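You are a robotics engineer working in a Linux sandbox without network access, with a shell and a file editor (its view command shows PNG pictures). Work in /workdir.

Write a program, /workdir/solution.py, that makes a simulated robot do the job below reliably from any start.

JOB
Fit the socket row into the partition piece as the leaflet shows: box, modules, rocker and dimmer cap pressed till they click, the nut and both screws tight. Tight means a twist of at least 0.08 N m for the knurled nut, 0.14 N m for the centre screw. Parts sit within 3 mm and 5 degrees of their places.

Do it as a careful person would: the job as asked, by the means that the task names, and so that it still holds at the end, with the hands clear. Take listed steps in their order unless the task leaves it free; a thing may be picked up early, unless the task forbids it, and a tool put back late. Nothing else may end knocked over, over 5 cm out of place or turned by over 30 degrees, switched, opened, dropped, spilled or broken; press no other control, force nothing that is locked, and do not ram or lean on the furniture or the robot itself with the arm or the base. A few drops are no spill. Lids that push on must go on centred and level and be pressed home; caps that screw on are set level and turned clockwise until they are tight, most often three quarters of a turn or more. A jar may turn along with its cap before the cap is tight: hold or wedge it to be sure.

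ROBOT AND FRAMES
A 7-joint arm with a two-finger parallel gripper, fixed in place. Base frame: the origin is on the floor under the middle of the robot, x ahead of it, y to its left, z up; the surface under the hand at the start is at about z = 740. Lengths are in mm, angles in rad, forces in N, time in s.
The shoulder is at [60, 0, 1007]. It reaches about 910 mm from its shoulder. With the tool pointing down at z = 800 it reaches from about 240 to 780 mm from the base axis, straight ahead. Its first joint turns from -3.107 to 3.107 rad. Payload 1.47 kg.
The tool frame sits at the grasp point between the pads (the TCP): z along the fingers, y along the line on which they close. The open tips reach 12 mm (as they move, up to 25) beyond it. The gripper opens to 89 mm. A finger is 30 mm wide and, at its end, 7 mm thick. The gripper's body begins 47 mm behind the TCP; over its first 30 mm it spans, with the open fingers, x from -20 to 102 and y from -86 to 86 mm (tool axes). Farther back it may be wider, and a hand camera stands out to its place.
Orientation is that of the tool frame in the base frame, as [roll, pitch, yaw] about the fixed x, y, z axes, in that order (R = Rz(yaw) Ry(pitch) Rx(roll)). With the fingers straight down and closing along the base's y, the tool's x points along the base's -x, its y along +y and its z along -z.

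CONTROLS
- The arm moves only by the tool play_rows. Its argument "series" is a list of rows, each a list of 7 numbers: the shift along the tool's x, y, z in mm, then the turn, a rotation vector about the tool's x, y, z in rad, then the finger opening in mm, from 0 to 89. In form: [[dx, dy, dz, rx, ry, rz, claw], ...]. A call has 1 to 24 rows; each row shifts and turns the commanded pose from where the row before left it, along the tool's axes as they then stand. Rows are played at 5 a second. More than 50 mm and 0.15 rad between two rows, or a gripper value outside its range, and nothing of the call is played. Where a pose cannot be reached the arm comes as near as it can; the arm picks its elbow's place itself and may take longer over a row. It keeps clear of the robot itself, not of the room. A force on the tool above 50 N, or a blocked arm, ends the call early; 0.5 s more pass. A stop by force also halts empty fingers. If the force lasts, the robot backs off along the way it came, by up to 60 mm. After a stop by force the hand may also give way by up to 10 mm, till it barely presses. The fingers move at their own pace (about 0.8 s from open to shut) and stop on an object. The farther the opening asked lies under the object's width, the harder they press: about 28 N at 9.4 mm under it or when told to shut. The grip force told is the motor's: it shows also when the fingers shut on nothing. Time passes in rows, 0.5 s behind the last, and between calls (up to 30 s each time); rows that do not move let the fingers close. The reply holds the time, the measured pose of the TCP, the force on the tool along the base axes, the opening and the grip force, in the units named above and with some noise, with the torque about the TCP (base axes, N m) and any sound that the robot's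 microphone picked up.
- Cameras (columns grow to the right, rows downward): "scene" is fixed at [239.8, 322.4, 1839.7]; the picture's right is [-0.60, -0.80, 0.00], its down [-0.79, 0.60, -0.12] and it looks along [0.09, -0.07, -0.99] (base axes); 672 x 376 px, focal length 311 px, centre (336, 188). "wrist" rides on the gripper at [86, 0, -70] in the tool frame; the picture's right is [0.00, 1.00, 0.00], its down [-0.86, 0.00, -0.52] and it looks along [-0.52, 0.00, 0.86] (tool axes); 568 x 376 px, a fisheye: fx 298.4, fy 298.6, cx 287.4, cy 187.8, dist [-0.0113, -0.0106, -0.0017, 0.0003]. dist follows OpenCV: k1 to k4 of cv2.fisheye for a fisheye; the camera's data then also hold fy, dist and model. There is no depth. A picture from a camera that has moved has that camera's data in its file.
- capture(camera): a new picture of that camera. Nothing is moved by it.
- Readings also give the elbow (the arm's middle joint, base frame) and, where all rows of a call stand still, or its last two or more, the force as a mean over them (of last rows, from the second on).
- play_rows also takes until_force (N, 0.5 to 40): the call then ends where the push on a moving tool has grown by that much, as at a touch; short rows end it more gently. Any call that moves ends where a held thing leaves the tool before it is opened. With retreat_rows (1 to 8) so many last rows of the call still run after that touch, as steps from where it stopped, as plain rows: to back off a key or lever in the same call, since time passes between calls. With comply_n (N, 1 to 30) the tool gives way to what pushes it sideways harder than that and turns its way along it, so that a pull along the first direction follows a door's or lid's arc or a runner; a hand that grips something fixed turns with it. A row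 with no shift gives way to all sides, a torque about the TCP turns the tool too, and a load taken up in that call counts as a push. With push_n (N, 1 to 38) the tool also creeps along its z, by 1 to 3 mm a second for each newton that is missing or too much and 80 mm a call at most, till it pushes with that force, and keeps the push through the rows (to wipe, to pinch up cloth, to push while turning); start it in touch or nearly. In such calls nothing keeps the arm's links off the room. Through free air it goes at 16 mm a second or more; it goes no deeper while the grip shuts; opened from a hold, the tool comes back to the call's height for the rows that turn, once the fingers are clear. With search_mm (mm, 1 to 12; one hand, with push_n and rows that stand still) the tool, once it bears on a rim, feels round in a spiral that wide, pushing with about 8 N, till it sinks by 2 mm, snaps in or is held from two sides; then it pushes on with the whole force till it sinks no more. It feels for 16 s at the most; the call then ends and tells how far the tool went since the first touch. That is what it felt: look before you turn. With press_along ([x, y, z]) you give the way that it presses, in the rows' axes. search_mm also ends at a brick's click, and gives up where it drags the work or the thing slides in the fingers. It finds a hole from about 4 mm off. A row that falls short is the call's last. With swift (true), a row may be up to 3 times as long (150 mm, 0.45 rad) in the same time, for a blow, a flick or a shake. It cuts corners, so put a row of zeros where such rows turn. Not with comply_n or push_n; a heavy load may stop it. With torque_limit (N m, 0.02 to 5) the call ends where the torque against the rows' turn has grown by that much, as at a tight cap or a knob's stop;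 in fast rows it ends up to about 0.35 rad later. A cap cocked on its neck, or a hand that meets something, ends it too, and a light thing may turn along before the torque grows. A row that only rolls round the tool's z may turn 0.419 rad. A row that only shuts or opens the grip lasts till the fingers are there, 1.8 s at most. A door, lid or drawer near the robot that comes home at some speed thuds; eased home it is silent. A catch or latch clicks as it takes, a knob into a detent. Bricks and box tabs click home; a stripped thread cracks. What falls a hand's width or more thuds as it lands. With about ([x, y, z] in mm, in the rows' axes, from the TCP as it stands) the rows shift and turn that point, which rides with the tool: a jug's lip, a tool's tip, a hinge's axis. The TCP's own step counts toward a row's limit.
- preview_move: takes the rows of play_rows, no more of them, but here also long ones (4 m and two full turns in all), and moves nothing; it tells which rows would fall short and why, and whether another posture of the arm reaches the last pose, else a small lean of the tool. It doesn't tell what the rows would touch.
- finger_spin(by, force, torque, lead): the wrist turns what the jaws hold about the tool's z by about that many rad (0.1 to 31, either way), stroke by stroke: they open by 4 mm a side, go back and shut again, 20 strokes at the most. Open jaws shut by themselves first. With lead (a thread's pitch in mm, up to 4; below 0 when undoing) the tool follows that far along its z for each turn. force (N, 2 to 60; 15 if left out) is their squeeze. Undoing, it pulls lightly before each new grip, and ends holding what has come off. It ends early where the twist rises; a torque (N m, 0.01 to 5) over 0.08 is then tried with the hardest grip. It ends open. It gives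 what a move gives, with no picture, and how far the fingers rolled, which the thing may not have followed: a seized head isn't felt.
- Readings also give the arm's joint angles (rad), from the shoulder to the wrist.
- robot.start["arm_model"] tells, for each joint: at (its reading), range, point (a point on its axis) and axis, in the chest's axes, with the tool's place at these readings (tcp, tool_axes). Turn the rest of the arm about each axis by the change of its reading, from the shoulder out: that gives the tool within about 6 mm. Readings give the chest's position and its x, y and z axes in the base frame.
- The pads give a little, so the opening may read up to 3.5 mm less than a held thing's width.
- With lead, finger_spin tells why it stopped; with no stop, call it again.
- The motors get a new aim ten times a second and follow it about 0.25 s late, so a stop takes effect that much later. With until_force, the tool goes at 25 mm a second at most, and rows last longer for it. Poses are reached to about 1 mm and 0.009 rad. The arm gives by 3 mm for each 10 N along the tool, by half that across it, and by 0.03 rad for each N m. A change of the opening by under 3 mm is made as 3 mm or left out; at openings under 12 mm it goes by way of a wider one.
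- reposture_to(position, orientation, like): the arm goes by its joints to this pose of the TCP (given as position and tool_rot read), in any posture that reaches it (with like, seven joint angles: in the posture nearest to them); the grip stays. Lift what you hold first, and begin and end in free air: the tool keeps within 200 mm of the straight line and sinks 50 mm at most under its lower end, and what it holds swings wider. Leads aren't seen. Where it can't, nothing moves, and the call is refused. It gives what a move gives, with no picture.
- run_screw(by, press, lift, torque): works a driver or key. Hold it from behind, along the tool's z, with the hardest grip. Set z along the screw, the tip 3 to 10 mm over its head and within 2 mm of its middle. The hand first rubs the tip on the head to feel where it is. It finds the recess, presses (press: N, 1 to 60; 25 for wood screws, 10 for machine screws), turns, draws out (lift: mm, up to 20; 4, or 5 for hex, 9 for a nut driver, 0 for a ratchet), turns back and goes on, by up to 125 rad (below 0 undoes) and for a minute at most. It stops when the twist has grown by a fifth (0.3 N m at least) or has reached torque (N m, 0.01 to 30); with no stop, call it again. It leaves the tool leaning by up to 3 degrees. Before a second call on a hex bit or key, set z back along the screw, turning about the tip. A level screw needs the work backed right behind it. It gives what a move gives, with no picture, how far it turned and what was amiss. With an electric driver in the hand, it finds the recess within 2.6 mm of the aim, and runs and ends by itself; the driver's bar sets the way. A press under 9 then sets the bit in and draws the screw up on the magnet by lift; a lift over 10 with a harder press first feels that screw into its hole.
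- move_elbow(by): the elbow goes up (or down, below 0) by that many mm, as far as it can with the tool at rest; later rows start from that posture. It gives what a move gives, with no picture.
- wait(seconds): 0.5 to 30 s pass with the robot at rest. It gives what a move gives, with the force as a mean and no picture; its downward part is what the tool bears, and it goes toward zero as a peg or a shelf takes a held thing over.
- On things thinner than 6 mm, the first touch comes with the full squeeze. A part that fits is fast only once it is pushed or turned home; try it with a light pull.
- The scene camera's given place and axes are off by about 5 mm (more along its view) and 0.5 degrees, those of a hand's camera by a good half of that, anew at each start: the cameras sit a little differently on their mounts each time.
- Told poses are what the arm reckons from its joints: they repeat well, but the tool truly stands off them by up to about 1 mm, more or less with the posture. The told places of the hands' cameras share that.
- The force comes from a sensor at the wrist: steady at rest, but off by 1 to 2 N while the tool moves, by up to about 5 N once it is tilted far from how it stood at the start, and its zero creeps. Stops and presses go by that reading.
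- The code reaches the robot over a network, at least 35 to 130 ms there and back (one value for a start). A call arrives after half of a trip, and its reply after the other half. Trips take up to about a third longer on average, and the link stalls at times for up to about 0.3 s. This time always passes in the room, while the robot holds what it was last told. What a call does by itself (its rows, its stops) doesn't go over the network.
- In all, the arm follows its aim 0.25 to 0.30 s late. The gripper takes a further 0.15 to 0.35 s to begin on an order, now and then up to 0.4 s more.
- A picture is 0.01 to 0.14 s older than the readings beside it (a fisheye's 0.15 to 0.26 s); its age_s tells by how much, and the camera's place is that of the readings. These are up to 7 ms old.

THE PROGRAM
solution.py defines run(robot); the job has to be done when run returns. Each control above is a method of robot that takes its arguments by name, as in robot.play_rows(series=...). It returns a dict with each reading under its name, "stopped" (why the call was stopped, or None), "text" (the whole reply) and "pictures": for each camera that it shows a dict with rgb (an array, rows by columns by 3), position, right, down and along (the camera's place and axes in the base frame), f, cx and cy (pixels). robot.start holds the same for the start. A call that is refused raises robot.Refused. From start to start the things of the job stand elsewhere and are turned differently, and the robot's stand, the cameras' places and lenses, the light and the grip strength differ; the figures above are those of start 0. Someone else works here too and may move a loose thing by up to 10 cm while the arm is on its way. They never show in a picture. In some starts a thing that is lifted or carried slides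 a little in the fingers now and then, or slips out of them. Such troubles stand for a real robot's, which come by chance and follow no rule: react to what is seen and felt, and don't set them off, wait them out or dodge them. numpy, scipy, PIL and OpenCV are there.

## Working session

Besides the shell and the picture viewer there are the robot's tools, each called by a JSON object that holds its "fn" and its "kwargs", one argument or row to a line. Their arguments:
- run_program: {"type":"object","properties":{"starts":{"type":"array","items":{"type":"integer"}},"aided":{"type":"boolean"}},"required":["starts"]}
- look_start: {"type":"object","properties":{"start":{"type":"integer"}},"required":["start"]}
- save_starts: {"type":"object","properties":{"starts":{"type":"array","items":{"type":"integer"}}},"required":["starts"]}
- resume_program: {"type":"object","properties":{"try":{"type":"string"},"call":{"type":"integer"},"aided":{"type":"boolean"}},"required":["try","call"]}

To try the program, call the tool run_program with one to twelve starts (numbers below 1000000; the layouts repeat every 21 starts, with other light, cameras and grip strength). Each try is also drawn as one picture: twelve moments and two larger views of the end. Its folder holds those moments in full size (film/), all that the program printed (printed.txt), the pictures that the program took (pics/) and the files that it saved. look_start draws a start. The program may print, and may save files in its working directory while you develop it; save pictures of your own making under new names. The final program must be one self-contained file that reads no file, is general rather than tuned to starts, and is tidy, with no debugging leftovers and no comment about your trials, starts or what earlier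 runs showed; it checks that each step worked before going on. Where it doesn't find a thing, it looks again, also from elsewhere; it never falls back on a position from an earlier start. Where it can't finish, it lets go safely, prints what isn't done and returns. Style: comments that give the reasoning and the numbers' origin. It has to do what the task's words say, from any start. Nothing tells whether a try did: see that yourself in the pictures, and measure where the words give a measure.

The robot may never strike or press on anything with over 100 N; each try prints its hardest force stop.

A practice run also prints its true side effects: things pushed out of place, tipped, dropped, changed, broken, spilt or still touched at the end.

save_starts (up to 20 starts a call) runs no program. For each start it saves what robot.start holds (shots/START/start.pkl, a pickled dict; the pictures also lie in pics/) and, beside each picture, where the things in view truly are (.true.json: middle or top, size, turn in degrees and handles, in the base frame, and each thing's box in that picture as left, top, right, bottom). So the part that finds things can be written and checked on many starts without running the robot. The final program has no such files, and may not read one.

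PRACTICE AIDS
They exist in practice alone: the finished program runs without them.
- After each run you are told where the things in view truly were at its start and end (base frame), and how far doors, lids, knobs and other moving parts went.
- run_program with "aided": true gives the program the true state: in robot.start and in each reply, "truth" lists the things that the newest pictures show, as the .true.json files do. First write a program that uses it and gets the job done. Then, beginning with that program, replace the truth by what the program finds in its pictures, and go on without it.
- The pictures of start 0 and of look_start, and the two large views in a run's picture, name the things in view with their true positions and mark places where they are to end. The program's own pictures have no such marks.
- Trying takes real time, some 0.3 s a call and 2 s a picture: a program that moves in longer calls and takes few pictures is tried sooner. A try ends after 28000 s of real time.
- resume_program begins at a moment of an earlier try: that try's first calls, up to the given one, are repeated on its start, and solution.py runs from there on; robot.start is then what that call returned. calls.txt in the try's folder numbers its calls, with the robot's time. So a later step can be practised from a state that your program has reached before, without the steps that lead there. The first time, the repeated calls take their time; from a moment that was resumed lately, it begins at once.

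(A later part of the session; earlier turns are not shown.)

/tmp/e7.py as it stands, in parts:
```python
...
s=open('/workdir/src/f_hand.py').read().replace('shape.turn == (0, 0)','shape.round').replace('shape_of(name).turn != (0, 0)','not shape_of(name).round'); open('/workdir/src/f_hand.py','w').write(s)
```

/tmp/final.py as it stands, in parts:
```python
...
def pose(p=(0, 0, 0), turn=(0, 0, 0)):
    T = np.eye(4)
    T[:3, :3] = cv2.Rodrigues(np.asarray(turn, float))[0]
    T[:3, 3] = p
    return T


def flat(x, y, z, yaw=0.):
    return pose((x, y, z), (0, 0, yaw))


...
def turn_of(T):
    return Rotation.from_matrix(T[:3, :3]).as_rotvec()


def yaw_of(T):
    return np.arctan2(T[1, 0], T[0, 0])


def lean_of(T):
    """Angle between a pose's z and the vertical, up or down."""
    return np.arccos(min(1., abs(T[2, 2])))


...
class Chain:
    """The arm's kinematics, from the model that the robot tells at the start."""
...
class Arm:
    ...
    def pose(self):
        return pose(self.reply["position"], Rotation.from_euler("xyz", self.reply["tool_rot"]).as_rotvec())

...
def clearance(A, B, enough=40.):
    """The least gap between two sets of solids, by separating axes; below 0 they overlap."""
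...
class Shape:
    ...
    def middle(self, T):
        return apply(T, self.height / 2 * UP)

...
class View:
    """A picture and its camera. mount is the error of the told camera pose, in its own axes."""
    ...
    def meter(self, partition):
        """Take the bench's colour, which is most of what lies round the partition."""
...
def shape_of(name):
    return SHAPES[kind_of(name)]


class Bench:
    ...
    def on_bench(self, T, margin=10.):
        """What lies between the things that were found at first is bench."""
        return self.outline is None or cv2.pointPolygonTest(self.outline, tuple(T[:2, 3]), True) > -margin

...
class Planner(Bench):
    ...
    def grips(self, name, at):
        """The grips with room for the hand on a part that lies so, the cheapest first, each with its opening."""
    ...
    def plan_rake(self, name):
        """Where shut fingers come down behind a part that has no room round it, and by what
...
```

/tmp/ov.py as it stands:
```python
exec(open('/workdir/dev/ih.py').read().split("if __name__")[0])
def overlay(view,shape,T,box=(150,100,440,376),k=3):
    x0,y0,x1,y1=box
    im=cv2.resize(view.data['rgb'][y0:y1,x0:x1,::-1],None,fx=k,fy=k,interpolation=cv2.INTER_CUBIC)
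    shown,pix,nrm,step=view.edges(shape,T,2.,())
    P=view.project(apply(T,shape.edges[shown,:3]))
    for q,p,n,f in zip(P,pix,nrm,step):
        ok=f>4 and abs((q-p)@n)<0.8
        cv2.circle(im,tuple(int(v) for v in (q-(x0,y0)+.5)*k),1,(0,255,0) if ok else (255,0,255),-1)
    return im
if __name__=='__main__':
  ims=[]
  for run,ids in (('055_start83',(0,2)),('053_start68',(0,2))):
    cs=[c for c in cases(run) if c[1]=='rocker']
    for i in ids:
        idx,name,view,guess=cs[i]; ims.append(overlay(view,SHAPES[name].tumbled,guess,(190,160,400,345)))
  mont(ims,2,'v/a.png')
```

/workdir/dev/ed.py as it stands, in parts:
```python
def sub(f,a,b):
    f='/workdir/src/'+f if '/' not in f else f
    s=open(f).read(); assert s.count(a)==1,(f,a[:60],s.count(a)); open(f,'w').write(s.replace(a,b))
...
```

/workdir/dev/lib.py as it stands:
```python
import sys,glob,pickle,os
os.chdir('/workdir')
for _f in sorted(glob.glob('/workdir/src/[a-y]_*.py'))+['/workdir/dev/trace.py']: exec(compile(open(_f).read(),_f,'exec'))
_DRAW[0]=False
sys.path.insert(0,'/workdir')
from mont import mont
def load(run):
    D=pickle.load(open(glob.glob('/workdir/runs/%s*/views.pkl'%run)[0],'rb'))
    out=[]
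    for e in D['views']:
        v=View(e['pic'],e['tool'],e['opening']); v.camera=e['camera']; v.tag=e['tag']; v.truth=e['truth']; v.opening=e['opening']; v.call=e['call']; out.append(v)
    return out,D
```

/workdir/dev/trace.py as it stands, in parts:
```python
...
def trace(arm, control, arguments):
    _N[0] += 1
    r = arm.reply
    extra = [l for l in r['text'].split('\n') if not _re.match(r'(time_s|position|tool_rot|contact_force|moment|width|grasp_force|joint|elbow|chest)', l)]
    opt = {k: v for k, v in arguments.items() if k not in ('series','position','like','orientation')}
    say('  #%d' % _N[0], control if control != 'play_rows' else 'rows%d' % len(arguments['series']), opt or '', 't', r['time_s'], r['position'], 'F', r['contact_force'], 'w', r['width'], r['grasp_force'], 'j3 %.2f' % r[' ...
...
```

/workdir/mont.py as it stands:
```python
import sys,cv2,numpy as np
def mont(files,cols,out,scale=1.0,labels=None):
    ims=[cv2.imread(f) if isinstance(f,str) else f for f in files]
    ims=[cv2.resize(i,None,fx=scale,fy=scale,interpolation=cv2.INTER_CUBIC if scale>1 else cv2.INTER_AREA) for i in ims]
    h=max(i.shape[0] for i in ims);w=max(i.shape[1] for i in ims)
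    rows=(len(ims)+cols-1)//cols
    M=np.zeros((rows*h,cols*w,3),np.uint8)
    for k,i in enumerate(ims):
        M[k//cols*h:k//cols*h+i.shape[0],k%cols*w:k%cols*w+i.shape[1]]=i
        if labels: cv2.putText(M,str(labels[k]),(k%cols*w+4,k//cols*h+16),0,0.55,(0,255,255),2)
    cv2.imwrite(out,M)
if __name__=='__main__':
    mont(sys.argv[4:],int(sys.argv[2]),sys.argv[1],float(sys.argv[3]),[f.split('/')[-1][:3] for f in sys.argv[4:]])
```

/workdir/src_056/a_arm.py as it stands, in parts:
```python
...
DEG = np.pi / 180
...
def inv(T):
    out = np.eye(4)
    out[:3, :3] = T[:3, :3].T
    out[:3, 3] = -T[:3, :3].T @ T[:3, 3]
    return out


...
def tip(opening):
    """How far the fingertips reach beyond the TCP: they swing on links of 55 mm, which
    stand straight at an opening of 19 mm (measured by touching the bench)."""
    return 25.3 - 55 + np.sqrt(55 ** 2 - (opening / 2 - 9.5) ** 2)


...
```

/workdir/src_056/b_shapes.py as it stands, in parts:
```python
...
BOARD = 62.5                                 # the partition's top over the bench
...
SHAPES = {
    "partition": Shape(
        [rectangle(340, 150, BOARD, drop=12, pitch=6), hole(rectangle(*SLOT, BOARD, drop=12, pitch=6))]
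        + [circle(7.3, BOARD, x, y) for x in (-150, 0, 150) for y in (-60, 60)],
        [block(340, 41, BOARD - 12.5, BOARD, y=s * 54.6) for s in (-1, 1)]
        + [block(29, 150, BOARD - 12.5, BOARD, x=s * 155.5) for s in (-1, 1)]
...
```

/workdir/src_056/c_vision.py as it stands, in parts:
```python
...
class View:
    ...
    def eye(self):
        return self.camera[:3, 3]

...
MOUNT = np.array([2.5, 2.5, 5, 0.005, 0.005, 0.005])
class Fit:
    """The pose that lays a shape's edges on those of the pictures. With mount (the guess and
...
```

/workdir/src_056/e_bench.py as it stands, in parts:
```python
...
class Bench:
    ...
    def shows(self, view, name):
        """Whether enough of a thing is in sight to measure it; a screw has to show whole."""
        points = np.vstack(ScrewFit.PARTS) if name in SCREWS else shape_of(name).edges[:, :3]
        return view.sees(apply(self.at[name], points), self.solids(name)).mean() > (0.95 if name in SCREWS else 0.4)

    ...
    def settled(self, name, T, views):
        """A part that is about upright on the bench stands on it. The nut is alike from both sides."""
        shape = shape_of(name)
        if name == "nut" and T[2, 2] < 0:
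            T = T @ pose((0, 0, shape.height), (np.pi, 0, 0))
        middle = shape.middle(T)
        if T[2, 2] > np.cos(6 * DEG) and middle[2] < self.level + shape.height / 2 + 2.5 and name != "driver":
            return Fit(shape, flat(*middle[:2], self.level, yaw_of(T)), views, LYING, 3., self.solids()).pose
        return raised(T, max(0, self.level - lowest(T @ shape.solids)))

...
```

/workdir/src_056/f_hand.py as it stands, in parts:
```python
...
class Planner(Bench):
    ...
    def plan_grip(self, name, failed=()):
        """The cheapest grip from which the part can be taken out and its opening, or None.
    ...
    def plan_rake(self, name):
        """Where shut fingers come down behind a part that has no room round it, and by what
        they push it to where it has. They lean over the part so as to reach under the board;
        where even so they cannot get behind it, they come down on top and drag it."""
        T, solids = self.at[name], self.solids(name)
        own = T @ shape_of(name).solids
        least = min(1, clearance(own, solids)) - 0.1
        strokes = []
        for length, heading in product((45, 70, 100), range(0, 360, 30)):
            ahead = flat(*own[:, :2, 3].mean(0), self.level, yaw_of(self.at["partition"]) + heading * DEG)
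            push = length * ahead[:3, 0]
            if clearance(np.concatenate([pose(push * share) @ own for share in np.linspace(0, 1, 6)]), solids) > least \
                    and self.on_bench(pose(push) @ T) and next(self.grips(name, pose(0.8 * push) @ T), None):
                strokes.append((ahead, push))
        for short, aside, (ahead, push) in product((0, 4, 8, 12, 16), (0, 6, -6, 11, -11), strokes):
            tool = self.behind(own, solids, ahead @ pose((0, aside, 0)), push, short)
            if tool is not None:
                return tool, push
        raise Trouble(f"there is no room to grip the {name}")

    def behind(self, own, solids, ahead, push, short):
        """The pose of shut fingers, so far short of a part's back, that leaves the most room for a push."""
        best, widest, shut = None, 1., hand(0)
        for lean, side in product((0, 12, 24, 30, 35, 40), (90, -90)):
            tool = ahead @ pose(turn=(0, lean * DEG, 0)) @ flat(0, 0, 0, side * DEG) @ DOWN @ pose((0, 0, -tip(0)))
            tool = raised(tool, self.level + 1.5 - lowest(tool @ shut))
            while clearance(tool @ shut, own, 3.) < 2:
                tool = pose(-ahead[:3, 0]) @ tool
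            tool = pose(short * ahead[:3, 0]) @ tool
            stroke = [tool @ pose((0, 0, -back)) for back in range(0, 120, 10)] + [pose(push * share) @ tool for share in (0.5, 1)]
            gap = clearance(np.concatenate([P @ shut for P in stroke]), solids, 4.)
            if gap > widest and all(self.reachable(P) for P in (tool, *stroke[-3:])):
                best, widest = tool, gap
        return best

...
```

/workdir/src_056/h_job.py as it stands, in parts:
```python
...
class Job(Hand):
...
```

View /workdir/v/a.png

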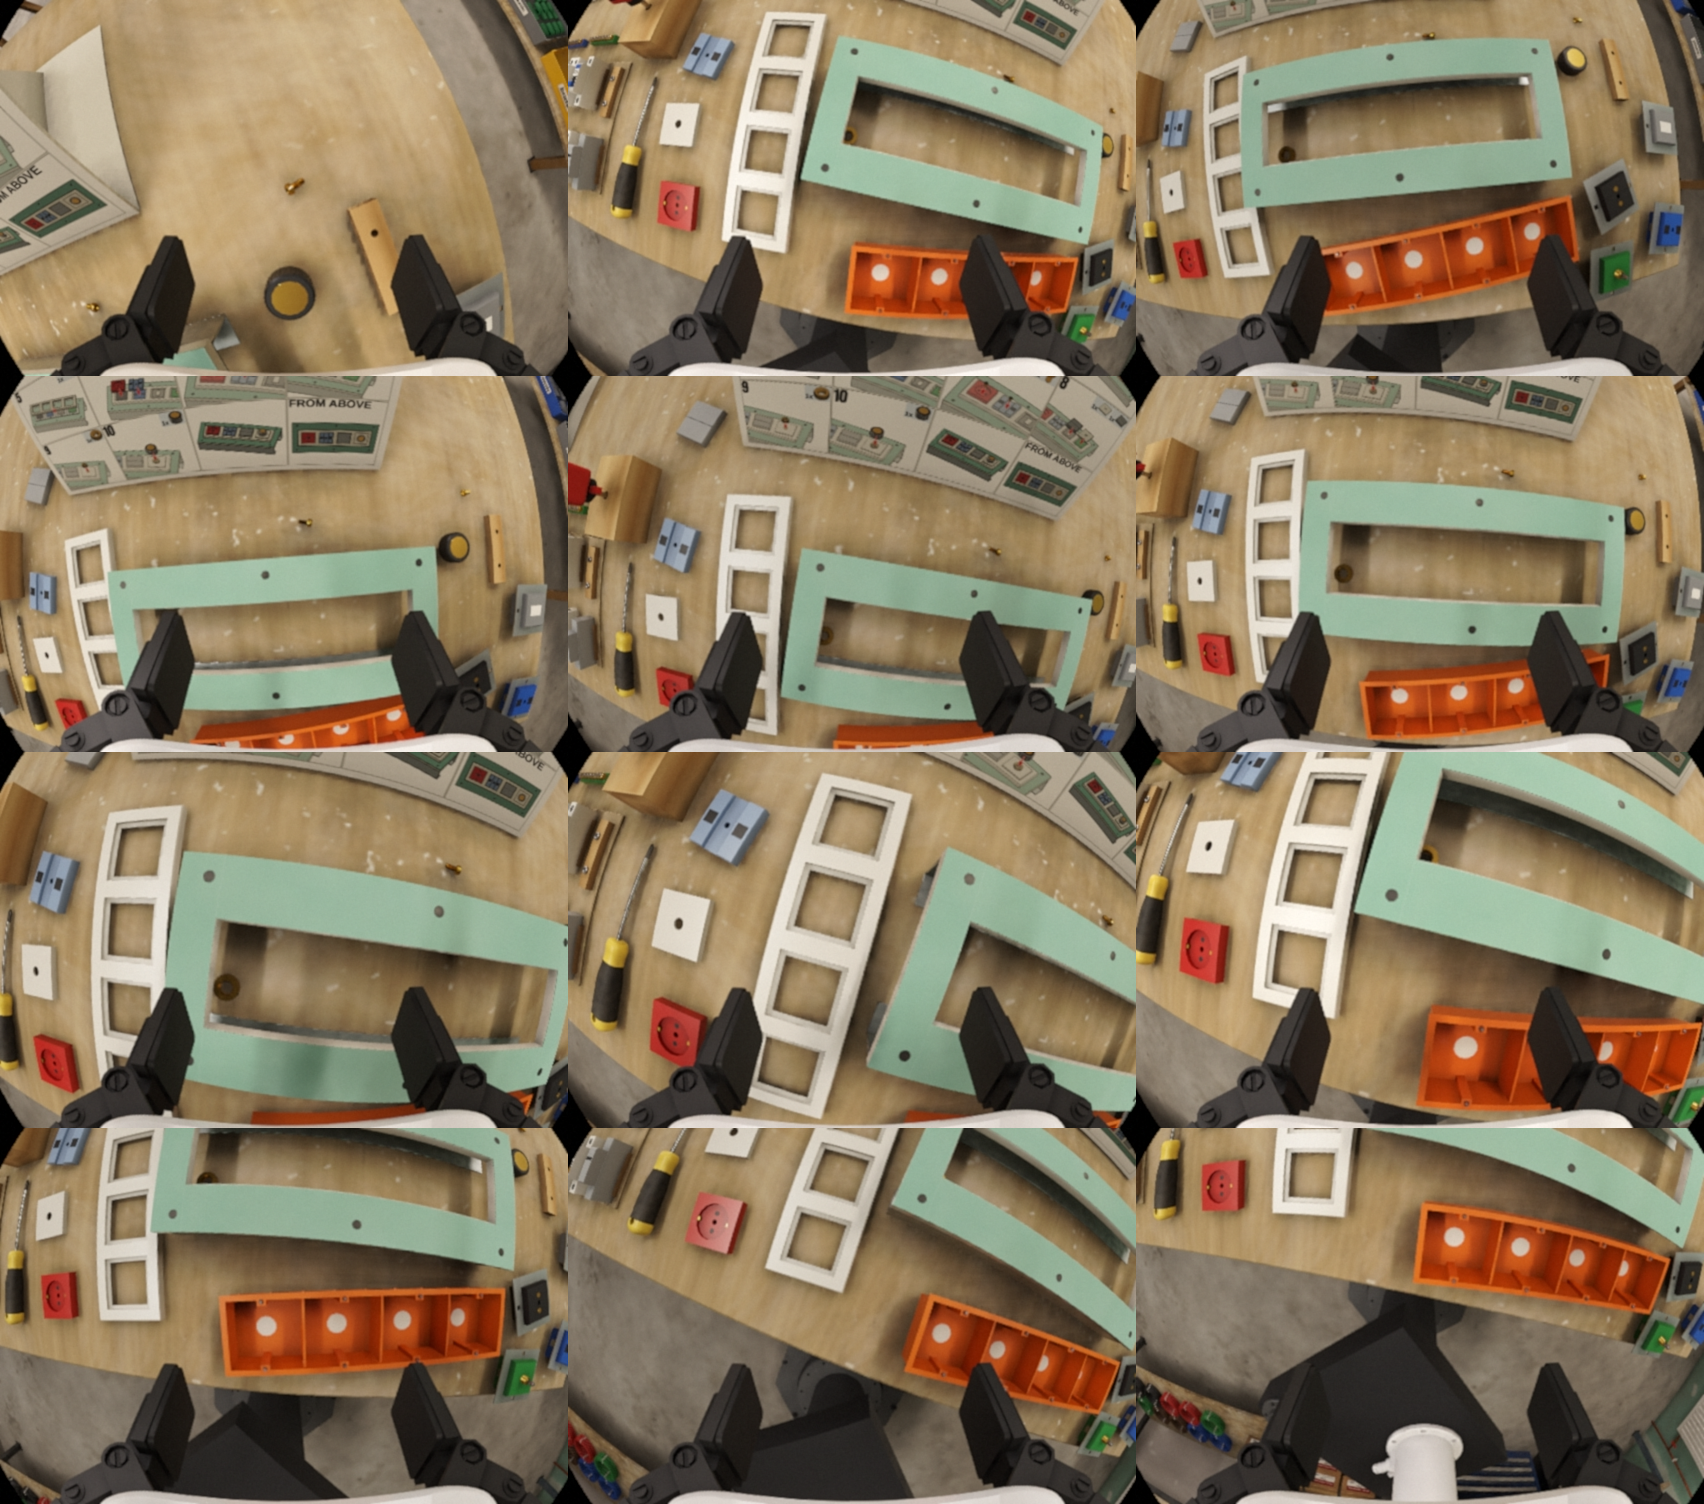

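```bash
cd /workdir; cat > dev/st.py <<'EOF'
exec(open('/workdir/dev/lib.py').read())
import types,time
def state(run,tag):
    d,ch,aim,opening,n=pickle.load(open(glob.glob('/workdir/runs/%s*/state_%s.pkl'%(run,tag))[0],'rb'))
    b=Job.__new__(Job); b.__dict__.update(d); b.chain=Chain.__new__(Chain); b.chain.__dict__.update(ch)
    b.arm=types.SimpleNamespace(width=88.,aim=aim,pose=aim); return b
EOF
cat > /tmp/a.py <<'EOF'
exec(open('/workdir/dev/st.py').read())
b=state('056_start96','trouble128'); W=b.at['partition']
for T in (b.at['nut'],flat(*b.at['nut'][:2,3],b.level)):
    b.at['nut']=T; t=time.time()
    try:
        tool,push=b.plan_rake('nut'); print((inv(W)@tool@pose((0,0,tip(0))))[:3,3],lean_of(tool)/DEG,W[:3,:3].T@push)
    except Trouble as e: print(e)
    print(time.time()-t)
EOF
python3 /tmp/a.py
```

```text
there is no room to grip the nut
16.659050464630127
there is no room to grip the nut
7.588565349578857
```

```bash
cd /workdir; cat > /tmp/a.py <<'EOF'
exec(open('/workdir/dev/st.py').read())
b=state('056_start96','trouble128'); W=b.at['partition']; name='nut'
T=flat(*b.at['nut'][:2,3],b.level); b.at['nut']=T
solids=b.solids(name); own=T@shape_of(name).solids
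least = min(1, clearance(own, solids)) - 0.1
for length, heading in product((45, 70, 100), range(0, 360, 30)):
    ahead = flat(*own[:, :2, 3].mean(0), b.level, yaw_of(W) + heading * DEG)
    push = length * ahead[:3, 0]
    c=clearance(np.concatenate([pose(push * share) @ own for share in np.linspace(0, 1, 6)]), solids)
    print(length,heading,round(c,1),b.on_bench(pose(push) @ T), c>least and next(b.grips(name, pose(0.8 * push) @ T), None) is not None)
# where can the nut be gripped in the opening
for y in (0,-8,-16,-24):
    print(y,[int(next(b.grips(name,W@pose((x,y,0))),None) is not None) for x in range(-100,-59,5)])
EOF
python3 /tmp/a.py
```

```text
45 0 12.9 True False
45 30 12.9 True False
45 60 7.0 True False
45 90 1.0 True False
45 120 7.0 True False
45 150 3.4 True False
45 180 -4.5 True False
45 210 -4.6 True False
45 240 -9.0 True False
45 270 -9.0 True False
45 300 -9.0 True False
45 330 -9.0 True False
70 0 12.9 True True
70 30 11.0 True False
70 60 -9.0 True False
70 90 -9.0 True False
70 120 -6.0 True False
70 150 -9.4 True False
70 180 -9.4 True False
70 210 -9.4 True False
70 240 -9.0 True False
70 270 -9.0 True False
70 300 -9.0 True False
70 330 -9.0 True False
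100 0 12.9 True True
100 30 -4.0 True False
100 60 -9.0 True False
100 90 -9.0 True False
100 120 -5.7 True False
100 150 -9.0 True False
100 180 -9.5 True False
100 210 -9.4 True False
100 240 -9.4 True False
100 270 -9.0 True False
100 300 -9.0 True False
100 330 -9.0 True False
0 [0, 0, 0, 0, 1, 1, 1, 1, 1]
-8 [0, 0, 0, 0, 1, 1, 1, 1, 1]
-16 [0, 0, 0, 1, 1, 1, 1, 1, 1]
-24 [0, 0, 0, 0, 1, 1, 1, 1, 1]
```

```bash
cd /workdir; cat > /tmp/e.py <<'EOF'
import sys; sys.path.insert(0,'dev')
from ed import *
sub('src/f_hand.py','''product((0, 4, 8, 12, 16), (0, 6, -6, 11, -11), strokes)''','''product((0, 4, 8, 12, 16, 20), (0, 6, -6, 11, -11), strokes)''')
sub('src/f_hand.py','''        for lean, side in product((0, 12, 24, 30, 35, 40), (90, -90)):''','''        # In the opening the knuckles have to stand along the row; from outside the fingers reach farther edgewise.
        for lean, side in [*product((0, 12, 24, 30, 35, 40, 45), (90, -90)), (45, 180), (55, 180)]:''')
sub('src/f_hand.py','''            tool = pose(short * ahead[:3, 0]) @ tool
            stroke = [tool @ pose((0, 0, -back)) for back in range(0, 120, 10)] + [pose(push * share) @ tool for share in (0.5, 1)]
''','''            tool = landed = pose(short * ahead[:3, 0]) @ tool
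            while clearance(landed @ shut, own, 3.) < -1:
                landed = landed @ pose((0, 0, -1))
            stroke = [landed @ pose((0, 0, -back)) for back in range(0, 120, 10)] + [pose(push * share) @ landed for share in (0.5, 1)]
''')
sub('src/e_bench.py','''        """A part that is about upright on the bench stands on it. The nut is alike from both sides."""''','''        """A part that is about upright on the bench stands on it; the smaller it is, the less exactly its
        tilt shows. The nut is alike from both sides."""''')
sub('src/e_bench.py','''        middle = shape.middle(T)
        if T[2, 2] > np.cos(6 * DEG) and middle''','''        middle, tilt = shape.middle(T), max(6 * DEG, 5.5 / shape.length)
        if T[2, 2] > np.cos(tilt) and middle''')
EOF
python3 /tmp/e.py; cat > /tmp/a.py <<'EOF'
exec(open('/workdir/dev/st.py').read())
b=state('056_start96','trouble128'); W=b.at['partition']
for x,y in ((-139.5,-16.5),(-120,0),(-130,25),(-150,0),(-150,-20),(-158,5),(-165,0),(150,0),(160,20),(170,-20),(135,-25)):
    b.at['nut']=W@pose((x,y,0)); t=time.time()
    try:
        if b.plan_grip('nut'): print(x,y,'grip'); continue
        tool,push=b.plan_rake('nut'); print(x,y,(inv(W)@tool@pose((0,0,tip(0))))[:3,3],lean_of(tool)/DEG,W[:3,:3].T@push,W[:3,:3].T@tool[:3,1],end=' ')
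    except Trouble as e: print(x,y,e,end=' ')
    print(round(time.time()-t))
EOF
python3 /tmp/a.py
```

```text
-139.5 -16.5 there is no room to grip the nut 23
-120 0 [-146.   -0.    6.] 39.99999999999999 [70.  0.  0.] [ 0.77 -0.   -0.64] 9
-130 25 there is no room to grip the nut 36
-150 0 there is no room to grip the nut 12
-150 -20 there is no room to grip the nut 13
-158 5 there is no room to grip the nut 12
-165 0 there is no room to grip the nut 2
150 0 there is no room to grip the nut 46
160 20 there is no room to grip the nut 60
170 -20 [148.   -20.    13.79] 54.99999999999999 [45.  0.  0.] [ 0.  1. -0.] 21
135 -25 there is no room to grip the nut 58
```

```bash
cd /workdir; cat > /tmp/b.py <<'EOF'
exec(open('/tmp/ov.py').read().split("if __name__=='__main__':\n  ims")[0])
views,_=load('056_start101')
L=open('runs/056_start101/trace.txt').read().split('\n')
print('\n'.join(l[:170] for l in L[45:68]))
st=pickle.load(open('runs/056_start101/state_trouble58.pkl','rb'))[0]
centre=st['at']['partition']; level=st['level']; print(level,centre[:3,3])
V=views[13:17]
for v in V: v.told=v.camera.copy(); v.meter(centre)
spread = np.array([15, 15, 5, 0.003, 0.003, 0.1])
fit = Fit(SHAPES["partition"], centre, V, spread, 14., mount=(np.eye(4), MOUNT))
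print(fit.share,fit.pose[:3,3],fit.mount[:3,3],turn_of(fit.mount)/DEG)
spread[2]=0.05
fit = Fit(SHAPES["partition"], flat(*fit.pose[:2, 3], level, yaw_of(fit.pose)), V, spread, 6., mount=(fit.mount, MOUNT))
print(fit.share,fit.pose[:3,3],fit.mount[:3,3],turn_of(fit.mount)/DEG)
mont([overlay(v,SHAPES['partition'],fit.pose,(0,0,568,376),1.5) for v in V],2,'v/a.png')
EOF
python3 /tmp/b.py
```

```text
  #42 rows1  t 50.0 [435.7, 350.3, 935.1] F [-0.1, 0.0, 0.2] w 88.7 0.1 j3 -0.02 
  #43 capture 13 None
  #44 reposture_to  t 52.5 [435.7, 350.1, 935.2] F [0.1, -0.2, 0.1] w 88.7 0.1 j3 0.10 
  #45 rows1  t 53.3 [435.6, 350.1, 935.2] F [0.0, -0.4, 0.1] w 88.7 0.1 j3 0.10 
  #46 capture 14 None
  #47 reposture_to  t 56.0 [435.7, 349.6, 935.1] F [0.2, 0.0, 0.2] w 88.7 0.1 j3 0.03 
  #48 rows1  t 56.8 [435.6, 349.6, 935.2] F [0.1, -0.2, 0.3] w 88.7 0.2 j3 0.03 
  #49 capture 15 None
  #50 reposture_to  t 59.3 [435.6, 349.6, 935.4] F [-0.6, 0.0, 0.2] w 88.7 0.1 j3 0.07 
  #51 rows1  t 60.1 [435.6, 349.7, 935.4] F [-0.2, -0.2, 0.2] w 88.7 0.1 j3 0.07 
  #52 capture 16 None
  #53 reposture_to  t 63.8 [389.0, 309.2, 888.1] F [0.3, 0.0, 0.0] w 88.7 0.1 j3 0.00 
  #54 rows3  t 65.8 [388.8, 309.2, 888.0] F [0.0, -0.2, 0.2] w 19.6 0.2 j3 0.00 
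  #55 rows2 {'until_force': 3} t 69.0 [389.2, 309.6, 840.6] F [0.1, -0.5, 0.3] w 19.6 0.0 j3 0.01 
  #56 rows16 {'until_force': 3} t 71.8 [389.8, 309.6, 827.6] F [0.0, -0.1, 0.5] w 19.6 0.0 j3 0.01 stopped in row 11: FORCE
  #57 rows2  t 73.6 [388.1, 308.9, 886.5] F [0.1, -0.2, 0.2] w 19.6 0.1 j3 0.01 
  #58 rows3  t 75.8 [388.5, 309.7, 886.5] F [0.0, -0.1, 0.3] w 88.3 0.0 j3 0.02 
TROUBLE the partition does not fit its pictures
== saved trouble58 at call 58
  #59 rows4  t 77.3 [388.8, 309.1, 939.2] F [0.1, -0.1, 0.1] w 88.3 0.0 j3 0.02 
  #60 rows5  t 79.1 [388.1, 309.2, 1120.6] F [0.1, -0.1, -0.2] w 88.3 0.1 j3 0.04 
  #61 reposture_to  t 80.8 [501.5, 0.7, 1195.6] F [0.3, -0.4, 0.0] w 88.3 0.0 j3 -0.01 
  #62 rows1  t 81.6 [500.8, 1.0, 1195.4] F [0.1, -0.1, 0.0] w 88.3 0.0 j3 -0.00 
739.8022727742318 [435.52 349.91 740.  ]
0.5985598559855986 [427.75 347.99 736.75] [-1.85  1.72  0.82] [-0.42  0.31  0.23]
0.5996360327570519 [427.78 347.91 739.8 ] [-1.98  3.28 -1.82] [-0.42  0.34  0.25]
```

View /workdir/v/a.png

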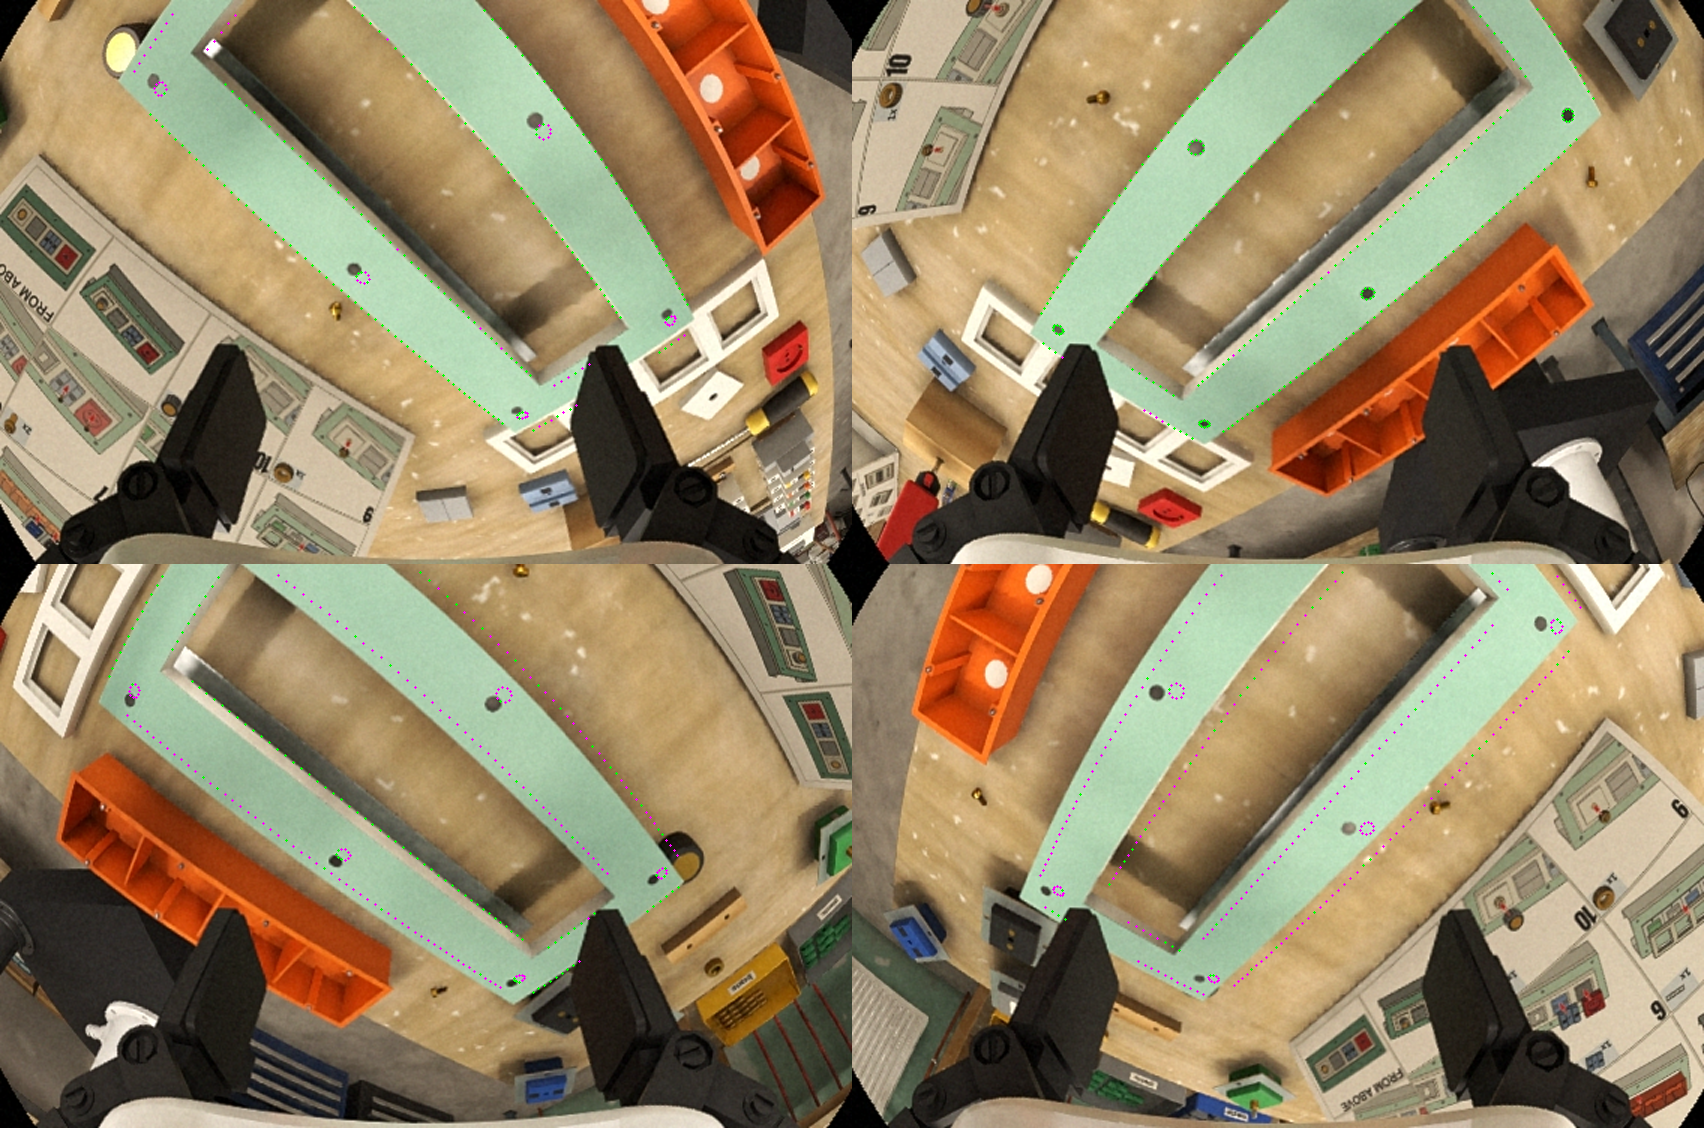

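```bash
cd /workdir; cat > /tmp/b.py <<'EOF'
exec(open('/workdir/dev/lib.py').read())
import re,time
def mk(e):
    v=View(e['pic'],e['tool'],e['opening']); v.told=v.camera=e['camera']; return v
for run in sys.argv[1:]:
    L=open('runs/%s/trace.txt'%run,errors='ignore').read().split('\n')
    k=next(i for i,l in enumerate(L) if "rows16 {'until_force': 3}" in l)
    idx=[int(re.search(r'capture (\d+)',l).group(1)) for l in L[:k] if 'capture' in l][-4:]
    D=pickle.load(open('runs/%s/views.pkl'%run,'rb'))['views']; V=[mk(D[i]) for i in idx]; del D
    level=float(re.search(r't \S+ \[.*?, .*?, (.*?)\]',L[k]).group(1))-tip(20)-BOARD
    f=[l for l in L[:k] if "['partition']" in l][-1]; m=re.search(r"\] \[(.*?)\] \[(.*?)\]",f)
    p=np.array(m.group(1).split(),float); yaw=np.array(m.group(2).split(),float)[2]*DEG
    centre=flat(p[0],p[1],740,yaw); t=time.time()
    for v in V: v.meter(centre)
    shape=SHAPES['partition']; spread = np.array([15, 15, 5, 0.003, 0.003, 0.1])
    fits=[max((Fit(shape, centre @ pose((x, y, 0)), [view], np.array([15, 15, 5, 0.01, 0.01, 0.1]), 10.) for x, y in product((-12, 0, 12), repeat=2)),key=lambda fit: fit.strength) for view in V]
    seen=[f.pose for f in fits]
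    c = flat(*np.mean(seen,0)[:2,3], 740, yaw_of(centre))
    shift = np.mean([(c - T)[:3, 3] @ view.told[:3, :3] for view, T in zip(V, seen)], 0)
    fit = Fit(shape, c, V, spread, 8., mount=(pose(shift), MOUNT))
    spread[2]=0.05
    fit = Fit(shape, flat(*fit.pose[:2, 3], level, yaw_of(fit.pose)), V, spread, 6., mount=(fit.mount, MOUNT))
    print(run,np.array([f.share for f in fits]),'off',(centre-fit.pose)[:2,3],'shift',shift,'->',fit.mount[:3,3],turn_of(fit.mount)/DEG,'%.2f'%fit.share,'| was',[l[6:45] for l in L if l.startswith('mount')][:1],'%.1fs'%(time.time()-t),flush=True)
EOF
(python3 /tmp/b.py $(ls runs | grep -E '^056|^053_start6') > /tmp/o1.txt 2>&1 & python3 /tmp/b.py $(ls runs | grep -E '^055|^053_start7') > /tmp/o2.txt 2>&1; wait); cat /tmp/o1.txt /tmp/o2.txt
```

```text
053_start67 [1.   0.96 0.98 0.99] off [3.27 8.53] shift [4.26 0.79 3.49] -> [4.78 0.6  4.05] [ 0.04 -0.1  -0.07] 0.99 | was ['[4.64 0.6  4.04] [ 0.04 -0.06 -0.14] 73'] 2.1s
053_start68 [0.98 0.99 0.99 0.97] off [-1.86  0.27] shift [ 0.3  -1.22  2.76] -> [ 0.91 -0.76  3.41] [ 0.17 -0.12 -0.07] 0.98 | was ['[ 0.91 -0.75  3.41] [ 0.17 -0.12 -0.07]'] 2.2s
053_start69 [0.99 0.99 0.96 0.98] off [ 0.06 -1.91] shift [-1.97 -0.97 -4.94] -> [-0.85 -0.74 -4.65] [ 0.08 -0.19 -0.14] 0.98 | was ['[-0.79 -0.73 -4.66] [ 0.08 -0.21 -0.11]'] 2.0s
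056_start100 [0.95 0.99 0.98 0.93] off [ 3.43 -0.84] shift [-1.49  1.34 -2.8 ] -> [-1.04  0.64 -2.98] [-0.15 -0.07 -0.1 ] 0.97 | was ['[-1.    0.62 -2.97] [-0.16 -0.08 -0.08]'] 1.8s
056_start101 [0.92 0.97 0.98 0.99] off [7.89 6.9 ] shift [ 4.73  5.51 -1.46] -> [ 2.56  3.95 -1.82] [-0.31  0.39  0.27] 0.97 | was [] 2.2s
056_start62 [0.95 0.97 0.98 0.99] off [2.71 0.11] shift [-0.77  2.11  1.51] -> [-1.67  2.05  1.58] [0.01 0.14 0.07] 0.96 | was ['[-1.65  2.06  1.58] [0.01 0.13 0.08] 73'] 1.8s
056_start91 [0.94 0.99 0.99 0.98] off [1.65 0.3 ] shift [-1.54  1.23  2.25] -> [-0.96  0.96  2.21] [-0.04 -0.12 -0.09] 0.97 | was ['[-0.91  0.95  2.21] [-0.05 -0.13 -0.06]'] 1.8s
056_start92 [0.96 0.99 0.98 0.96] off [6.12 3.61] shift [ 4.33  0.84 -3.05] -> [ 3.85  0.49 -3.34] [-0.09  0.1   0.03] 0.98 | was ['[ 3.72  0.48 -3.34] [-0.09  0.14 -0.04]'] 2.9s
056_start93 [0.98 0.98 0.99 0.97] off [1.5 6.3] shift [ 3.96 -0.6  -3.11] -> [ 1.85 -1.02 -4.11] [-0.19  0.37  0.28] 0.97 | was ['[ 1.74 -1.02 -4.12] [-0.19  0.41  0.22]'] 3.0s
056_start94 [0.97 0.98 0.97 0.99] off [-0.87  1.81] shift [ 1.95 -0.56  0.1 ] -> [1.47 1.   0.4 ] [0.33 0.06 0.05] 0.98 | was ['[1.41 0.99 0.4 ] [0.32 0.08 0.02] 740.0'] 2.9s
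056_start95 [0.94 0.98 1.   0.93] off [ 1.19 -3.81] shift [-0.3  -0.48 -5.45] -> [ 0.9  -0.43 -5.84] [-0.04 -0.22 -0.11] 0.96 | was ['[ 0.91 -0.43 -5.85] [-0.04 -0.22 -0.11]'] 1.9s
056_start96 [0.99 0.99 0.96 0.97] off [0.57 0.13] shift [-1.95  0.19 -5.61] -> [-2.24  0.28 -5.49] [0.02 0.04 0.08] 0.98 | was ['[-2.18  0.25 -5.49] [0.02 0.02 0.11] 73'] 1.9s
056_start97 [0.97 0.98 0.98 0.97] off [ 1.16 -0.48] shift [ 1.14  0.58 -3.15] -> [ 0.85  0.8  -3.26] [0.03 0.06 0.02] 0.98 | was ['[ 0.82  0.8  -3.26] [0.03 0.07 0.  ] 74'] 2.1s
056_start98 [0.96 0.97 1.   0.97] off [3.68 1.66] shift [1.7  2.06 0.96] -> [1.64 0.46 0.45] [-0.35  0.01 -0.03] 0.97 | was ['[1.59 0.46 0.44] [-0.35  0.03 -0.06] 74'] 1.9s
056_start99 [0.96 0.97 0.99 1.  ] off [4.61 1.78] shift [2.03 3.13 4.7 ] -> [2.82 2.27 4.11] [-0.2  -0.18 -0.13] 0.97 | was ['[2.77 2.28 4.11] [-0.2  -0.16 -0.16] 74'] 2.3s
053_start70 [0.95 0.98 0.99 0.97] off [ 1.  -1.5] shift [-2.34  1.28  4.16] -> [-2.24  2.29  4.05] [ 0.18 -0.03 -0.03] 0.98 | was ['[-2.18  2.3   4.05] [ 0.18 -0.05  0.  ]'] 2.3s
053_start71 [0.97 0.98 0.97 0.95] off [1.65 0.91] shift [ 0.69  0.45 -2.77] -> [ 0.24  0.88 -2.03] [0.14 0.09 0.08] 0.96 | was ['[ 0.22  0.88 -2.03] [0.14 0.09 0.06] 73'] 2.3s
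053_start72 [0.92 0.99 1.   0.98] off [0.22 4.89] shift [ 3.63 -0.31 -1.29] -> [ 4.5  -0.97 -0.85] [-0.08 -0.15 -0.13] 0.96 | was ['[ 4.38 -0.98 -0.86] [-0.07 -0.12 -0.19]'] 1.6s
053_start73 [0.98 1.   0.97 0.99] off [3.61 5.86] shift [ 3.5   2.67 -3.36] -> [ 2.93  1.81 -3.37] [-0.14  0.09  0.02] 0.98 | was ['[ 2.82  1.81 -3.37] [-0.14  0.13 -0.04]'] 2.4s
053_start74 [0.99 0.98 0.99 0.99] off [4.3  3.15] shift [0.33 3.13 0.02] -> [-0.51  2.08 -0.14] [-0.21  0.16  0.09] 0.98 | was ['[-0.53  2.05 -0.13] [-0.22  0.17  0.09]'] 2.6s
053_start75 [0.92 0.98 0.98 0.94] off [ 5.37 -2.2 ] shift [-0.49  2.    0.45] -> [ 0.97 -0.11 -0.25] [-0.48 -0.26 -0.23] 0.97 | was ['[ 0.98 -0.11 -0.25] [-0.48 -0.27 -0.23]'] 1.9s
053_start76 [0.98 0.99 0.98 0.98] off [-3.66  5.96] shift [ 0.62 -3.34  5.18] -> [-0.59 -3.17  5.07] [0.02 0.23 0.14] 0.97 | was ['[-0.59 -3.12  5.07] [0.03 0.23 0.13] 74'] 2.9s
053_start77 [1.   0.98 0.98 1.  ] off [-0.79 -2.21] shift [-3.06 -0.03 -3.7 ] -> [-2.91  1.09 -3.21] [ 0.27 -0.05 -0.03] 0.98 | was ['[-2.82  1.1  -3.21] [ 0.27 -0.08  0.02]'] 2.5s
053_start78 [0.92 0.97 0.99 1.  ] off [-0.84 -1.77] shift [-2.07 -1.23  1.01] -> [-1.67 -0.83  1.23] [ 0.13 -0.09 -0.11] 0.96 | was ['[-1.61 -0.83  1.24] [ 0.13 -0.11 -0.07]'] 1.8s
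055_start79 [0.97 0.98 0.95 0.96] off [3.08 2.18] shift [ 0.86  3.03 -3.11] -> [ 0.62  4.01 -2.76] [ 0.23  0.05 -0.01] 0.96 | was ['[ 0.58  3.99 -2.76] [ 0.22  0.06 -0.03]'] 2.3s
055_start80 [0.96 0.98 0.99 0.96] off [ 4.69 -4.56] shift [-2.1   3.23 -1.88] -> [-1.47 -0.17 -2.41] [-0.67 -0.14  0.04] 0.97 | was ['[-1.41 -0.21 -2.41] [-0.68 -0.17  0.08]'] 2.0s
055_start81 [0.95 0.98 0.99 0.95] off [5.5  0.35] shift [ 1.34  2.83 -2.02] -> [ 0.46  0.63 -1.88] [-0.4   0.15  0.12] 0.97 | was ['[ 0.43  0.62 -1.88] [-0.4   0.16  0.09]'] 1.8s
055_start82 [0.98 0.97 0.96 0.98] off [-1.13  4.95] shift [ 4.56 -2.06 -3.84] -> [ 3.45 -2.52 -4.08] [-0.11  0.19  0.14] 0.98 | was ['[ 3.29 -2.52 -4.07] [-0.11  0.24  0.06]'] 1.9s
055_start83 [0.97 1.   0.97 0.99] off [2.18 3.85] shift [ 2.52  1.33 -0.44] -> [ 2.63  0.68 -0.96] [-0.17 -0.05 -0.03] 0.97 | was ['[ 2.56  0.68 -0.97] [-0.17 -0.02 -0.07]'] 1.7s
055_start84 [0.99 0.99 0.99 1.  ] off [ 1.08 -1.76] shift [-2.63  1.08 -0.24] -> [-2.73  1.17 -0.32] [0.02 0.   0.01] 0.99 | was ['[-2.66  1.15 -0.32] [ 0.01 -0.02  0.05]'] 1.4s
055_start85 [0.95 0.98 0.98 0.96] off [2.21 3.37] shift [2.54 0.61 4.01] -> [ 2.76 -0.71  3.72] [-0.28 -0.05 -0.01] 0.97 | was ['[ 2.69 -0.71  3.72] [-0.28 -0.02 -0.05]'] 1.4s
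055_start86 [0.97 1.   1.   0.98] off [-0.98  5.38] shift [ 3.1  -0.94 -3.07] -> [ 2.77 -0.4  -3.1 ] [0.11 0.07 0.03] 0.98 | was ['[ 2.67 -0.4  -3.1 ] [ 0.11  0.1  -0.02]'] 1.7s
055_start87 [0.99 0.99 0.95 0.98] off [ 4.61 -2.13] shift [ 0.32  3.17 -3.84] -> [ 1.52  2.95 -3.85] [-0.04 -0.22 -0.17] 0.97 | was ['[ 1.5   2.96 -3.86] [-0.04 -0.21 -0.17]'] 1.5s
055_start88 [0.99 0.99 0.96 0.98] off [1.19 6.56] shift [1.71 0.32 7.26] -> [ 1.2  -0.34  7.25] [-0.12  0.09  0.08] 0.98 | was ['[ 1.17 -0.35  7.25] [-0.13  0.1   0.05]'] 1.7s
055_start89 [0.94 1.   1.   0.93] off [-0.64  2.1 ] shift [-0.49 -1.99 -3.71] -> [-0.32 -1.08 -3.48] [ 0.19 -0.04  0.01] 0.96 | was ['[-0.31 -1.09 -3.48] [ 0.19 -0.04  0.02]'] 2.0s
055_start90 [0.97 0.99 0.96 1.  ] off [3.48 2.03] shift [ 1.21  2.2  -0.34] -> [ 0.75  1.33 -0.72] [-0.19  0.08  0.07] 0.98 | was ['[ 0.72  1.31 -0.72] [-0.2   0.09  0.05]'] 2.1s
```

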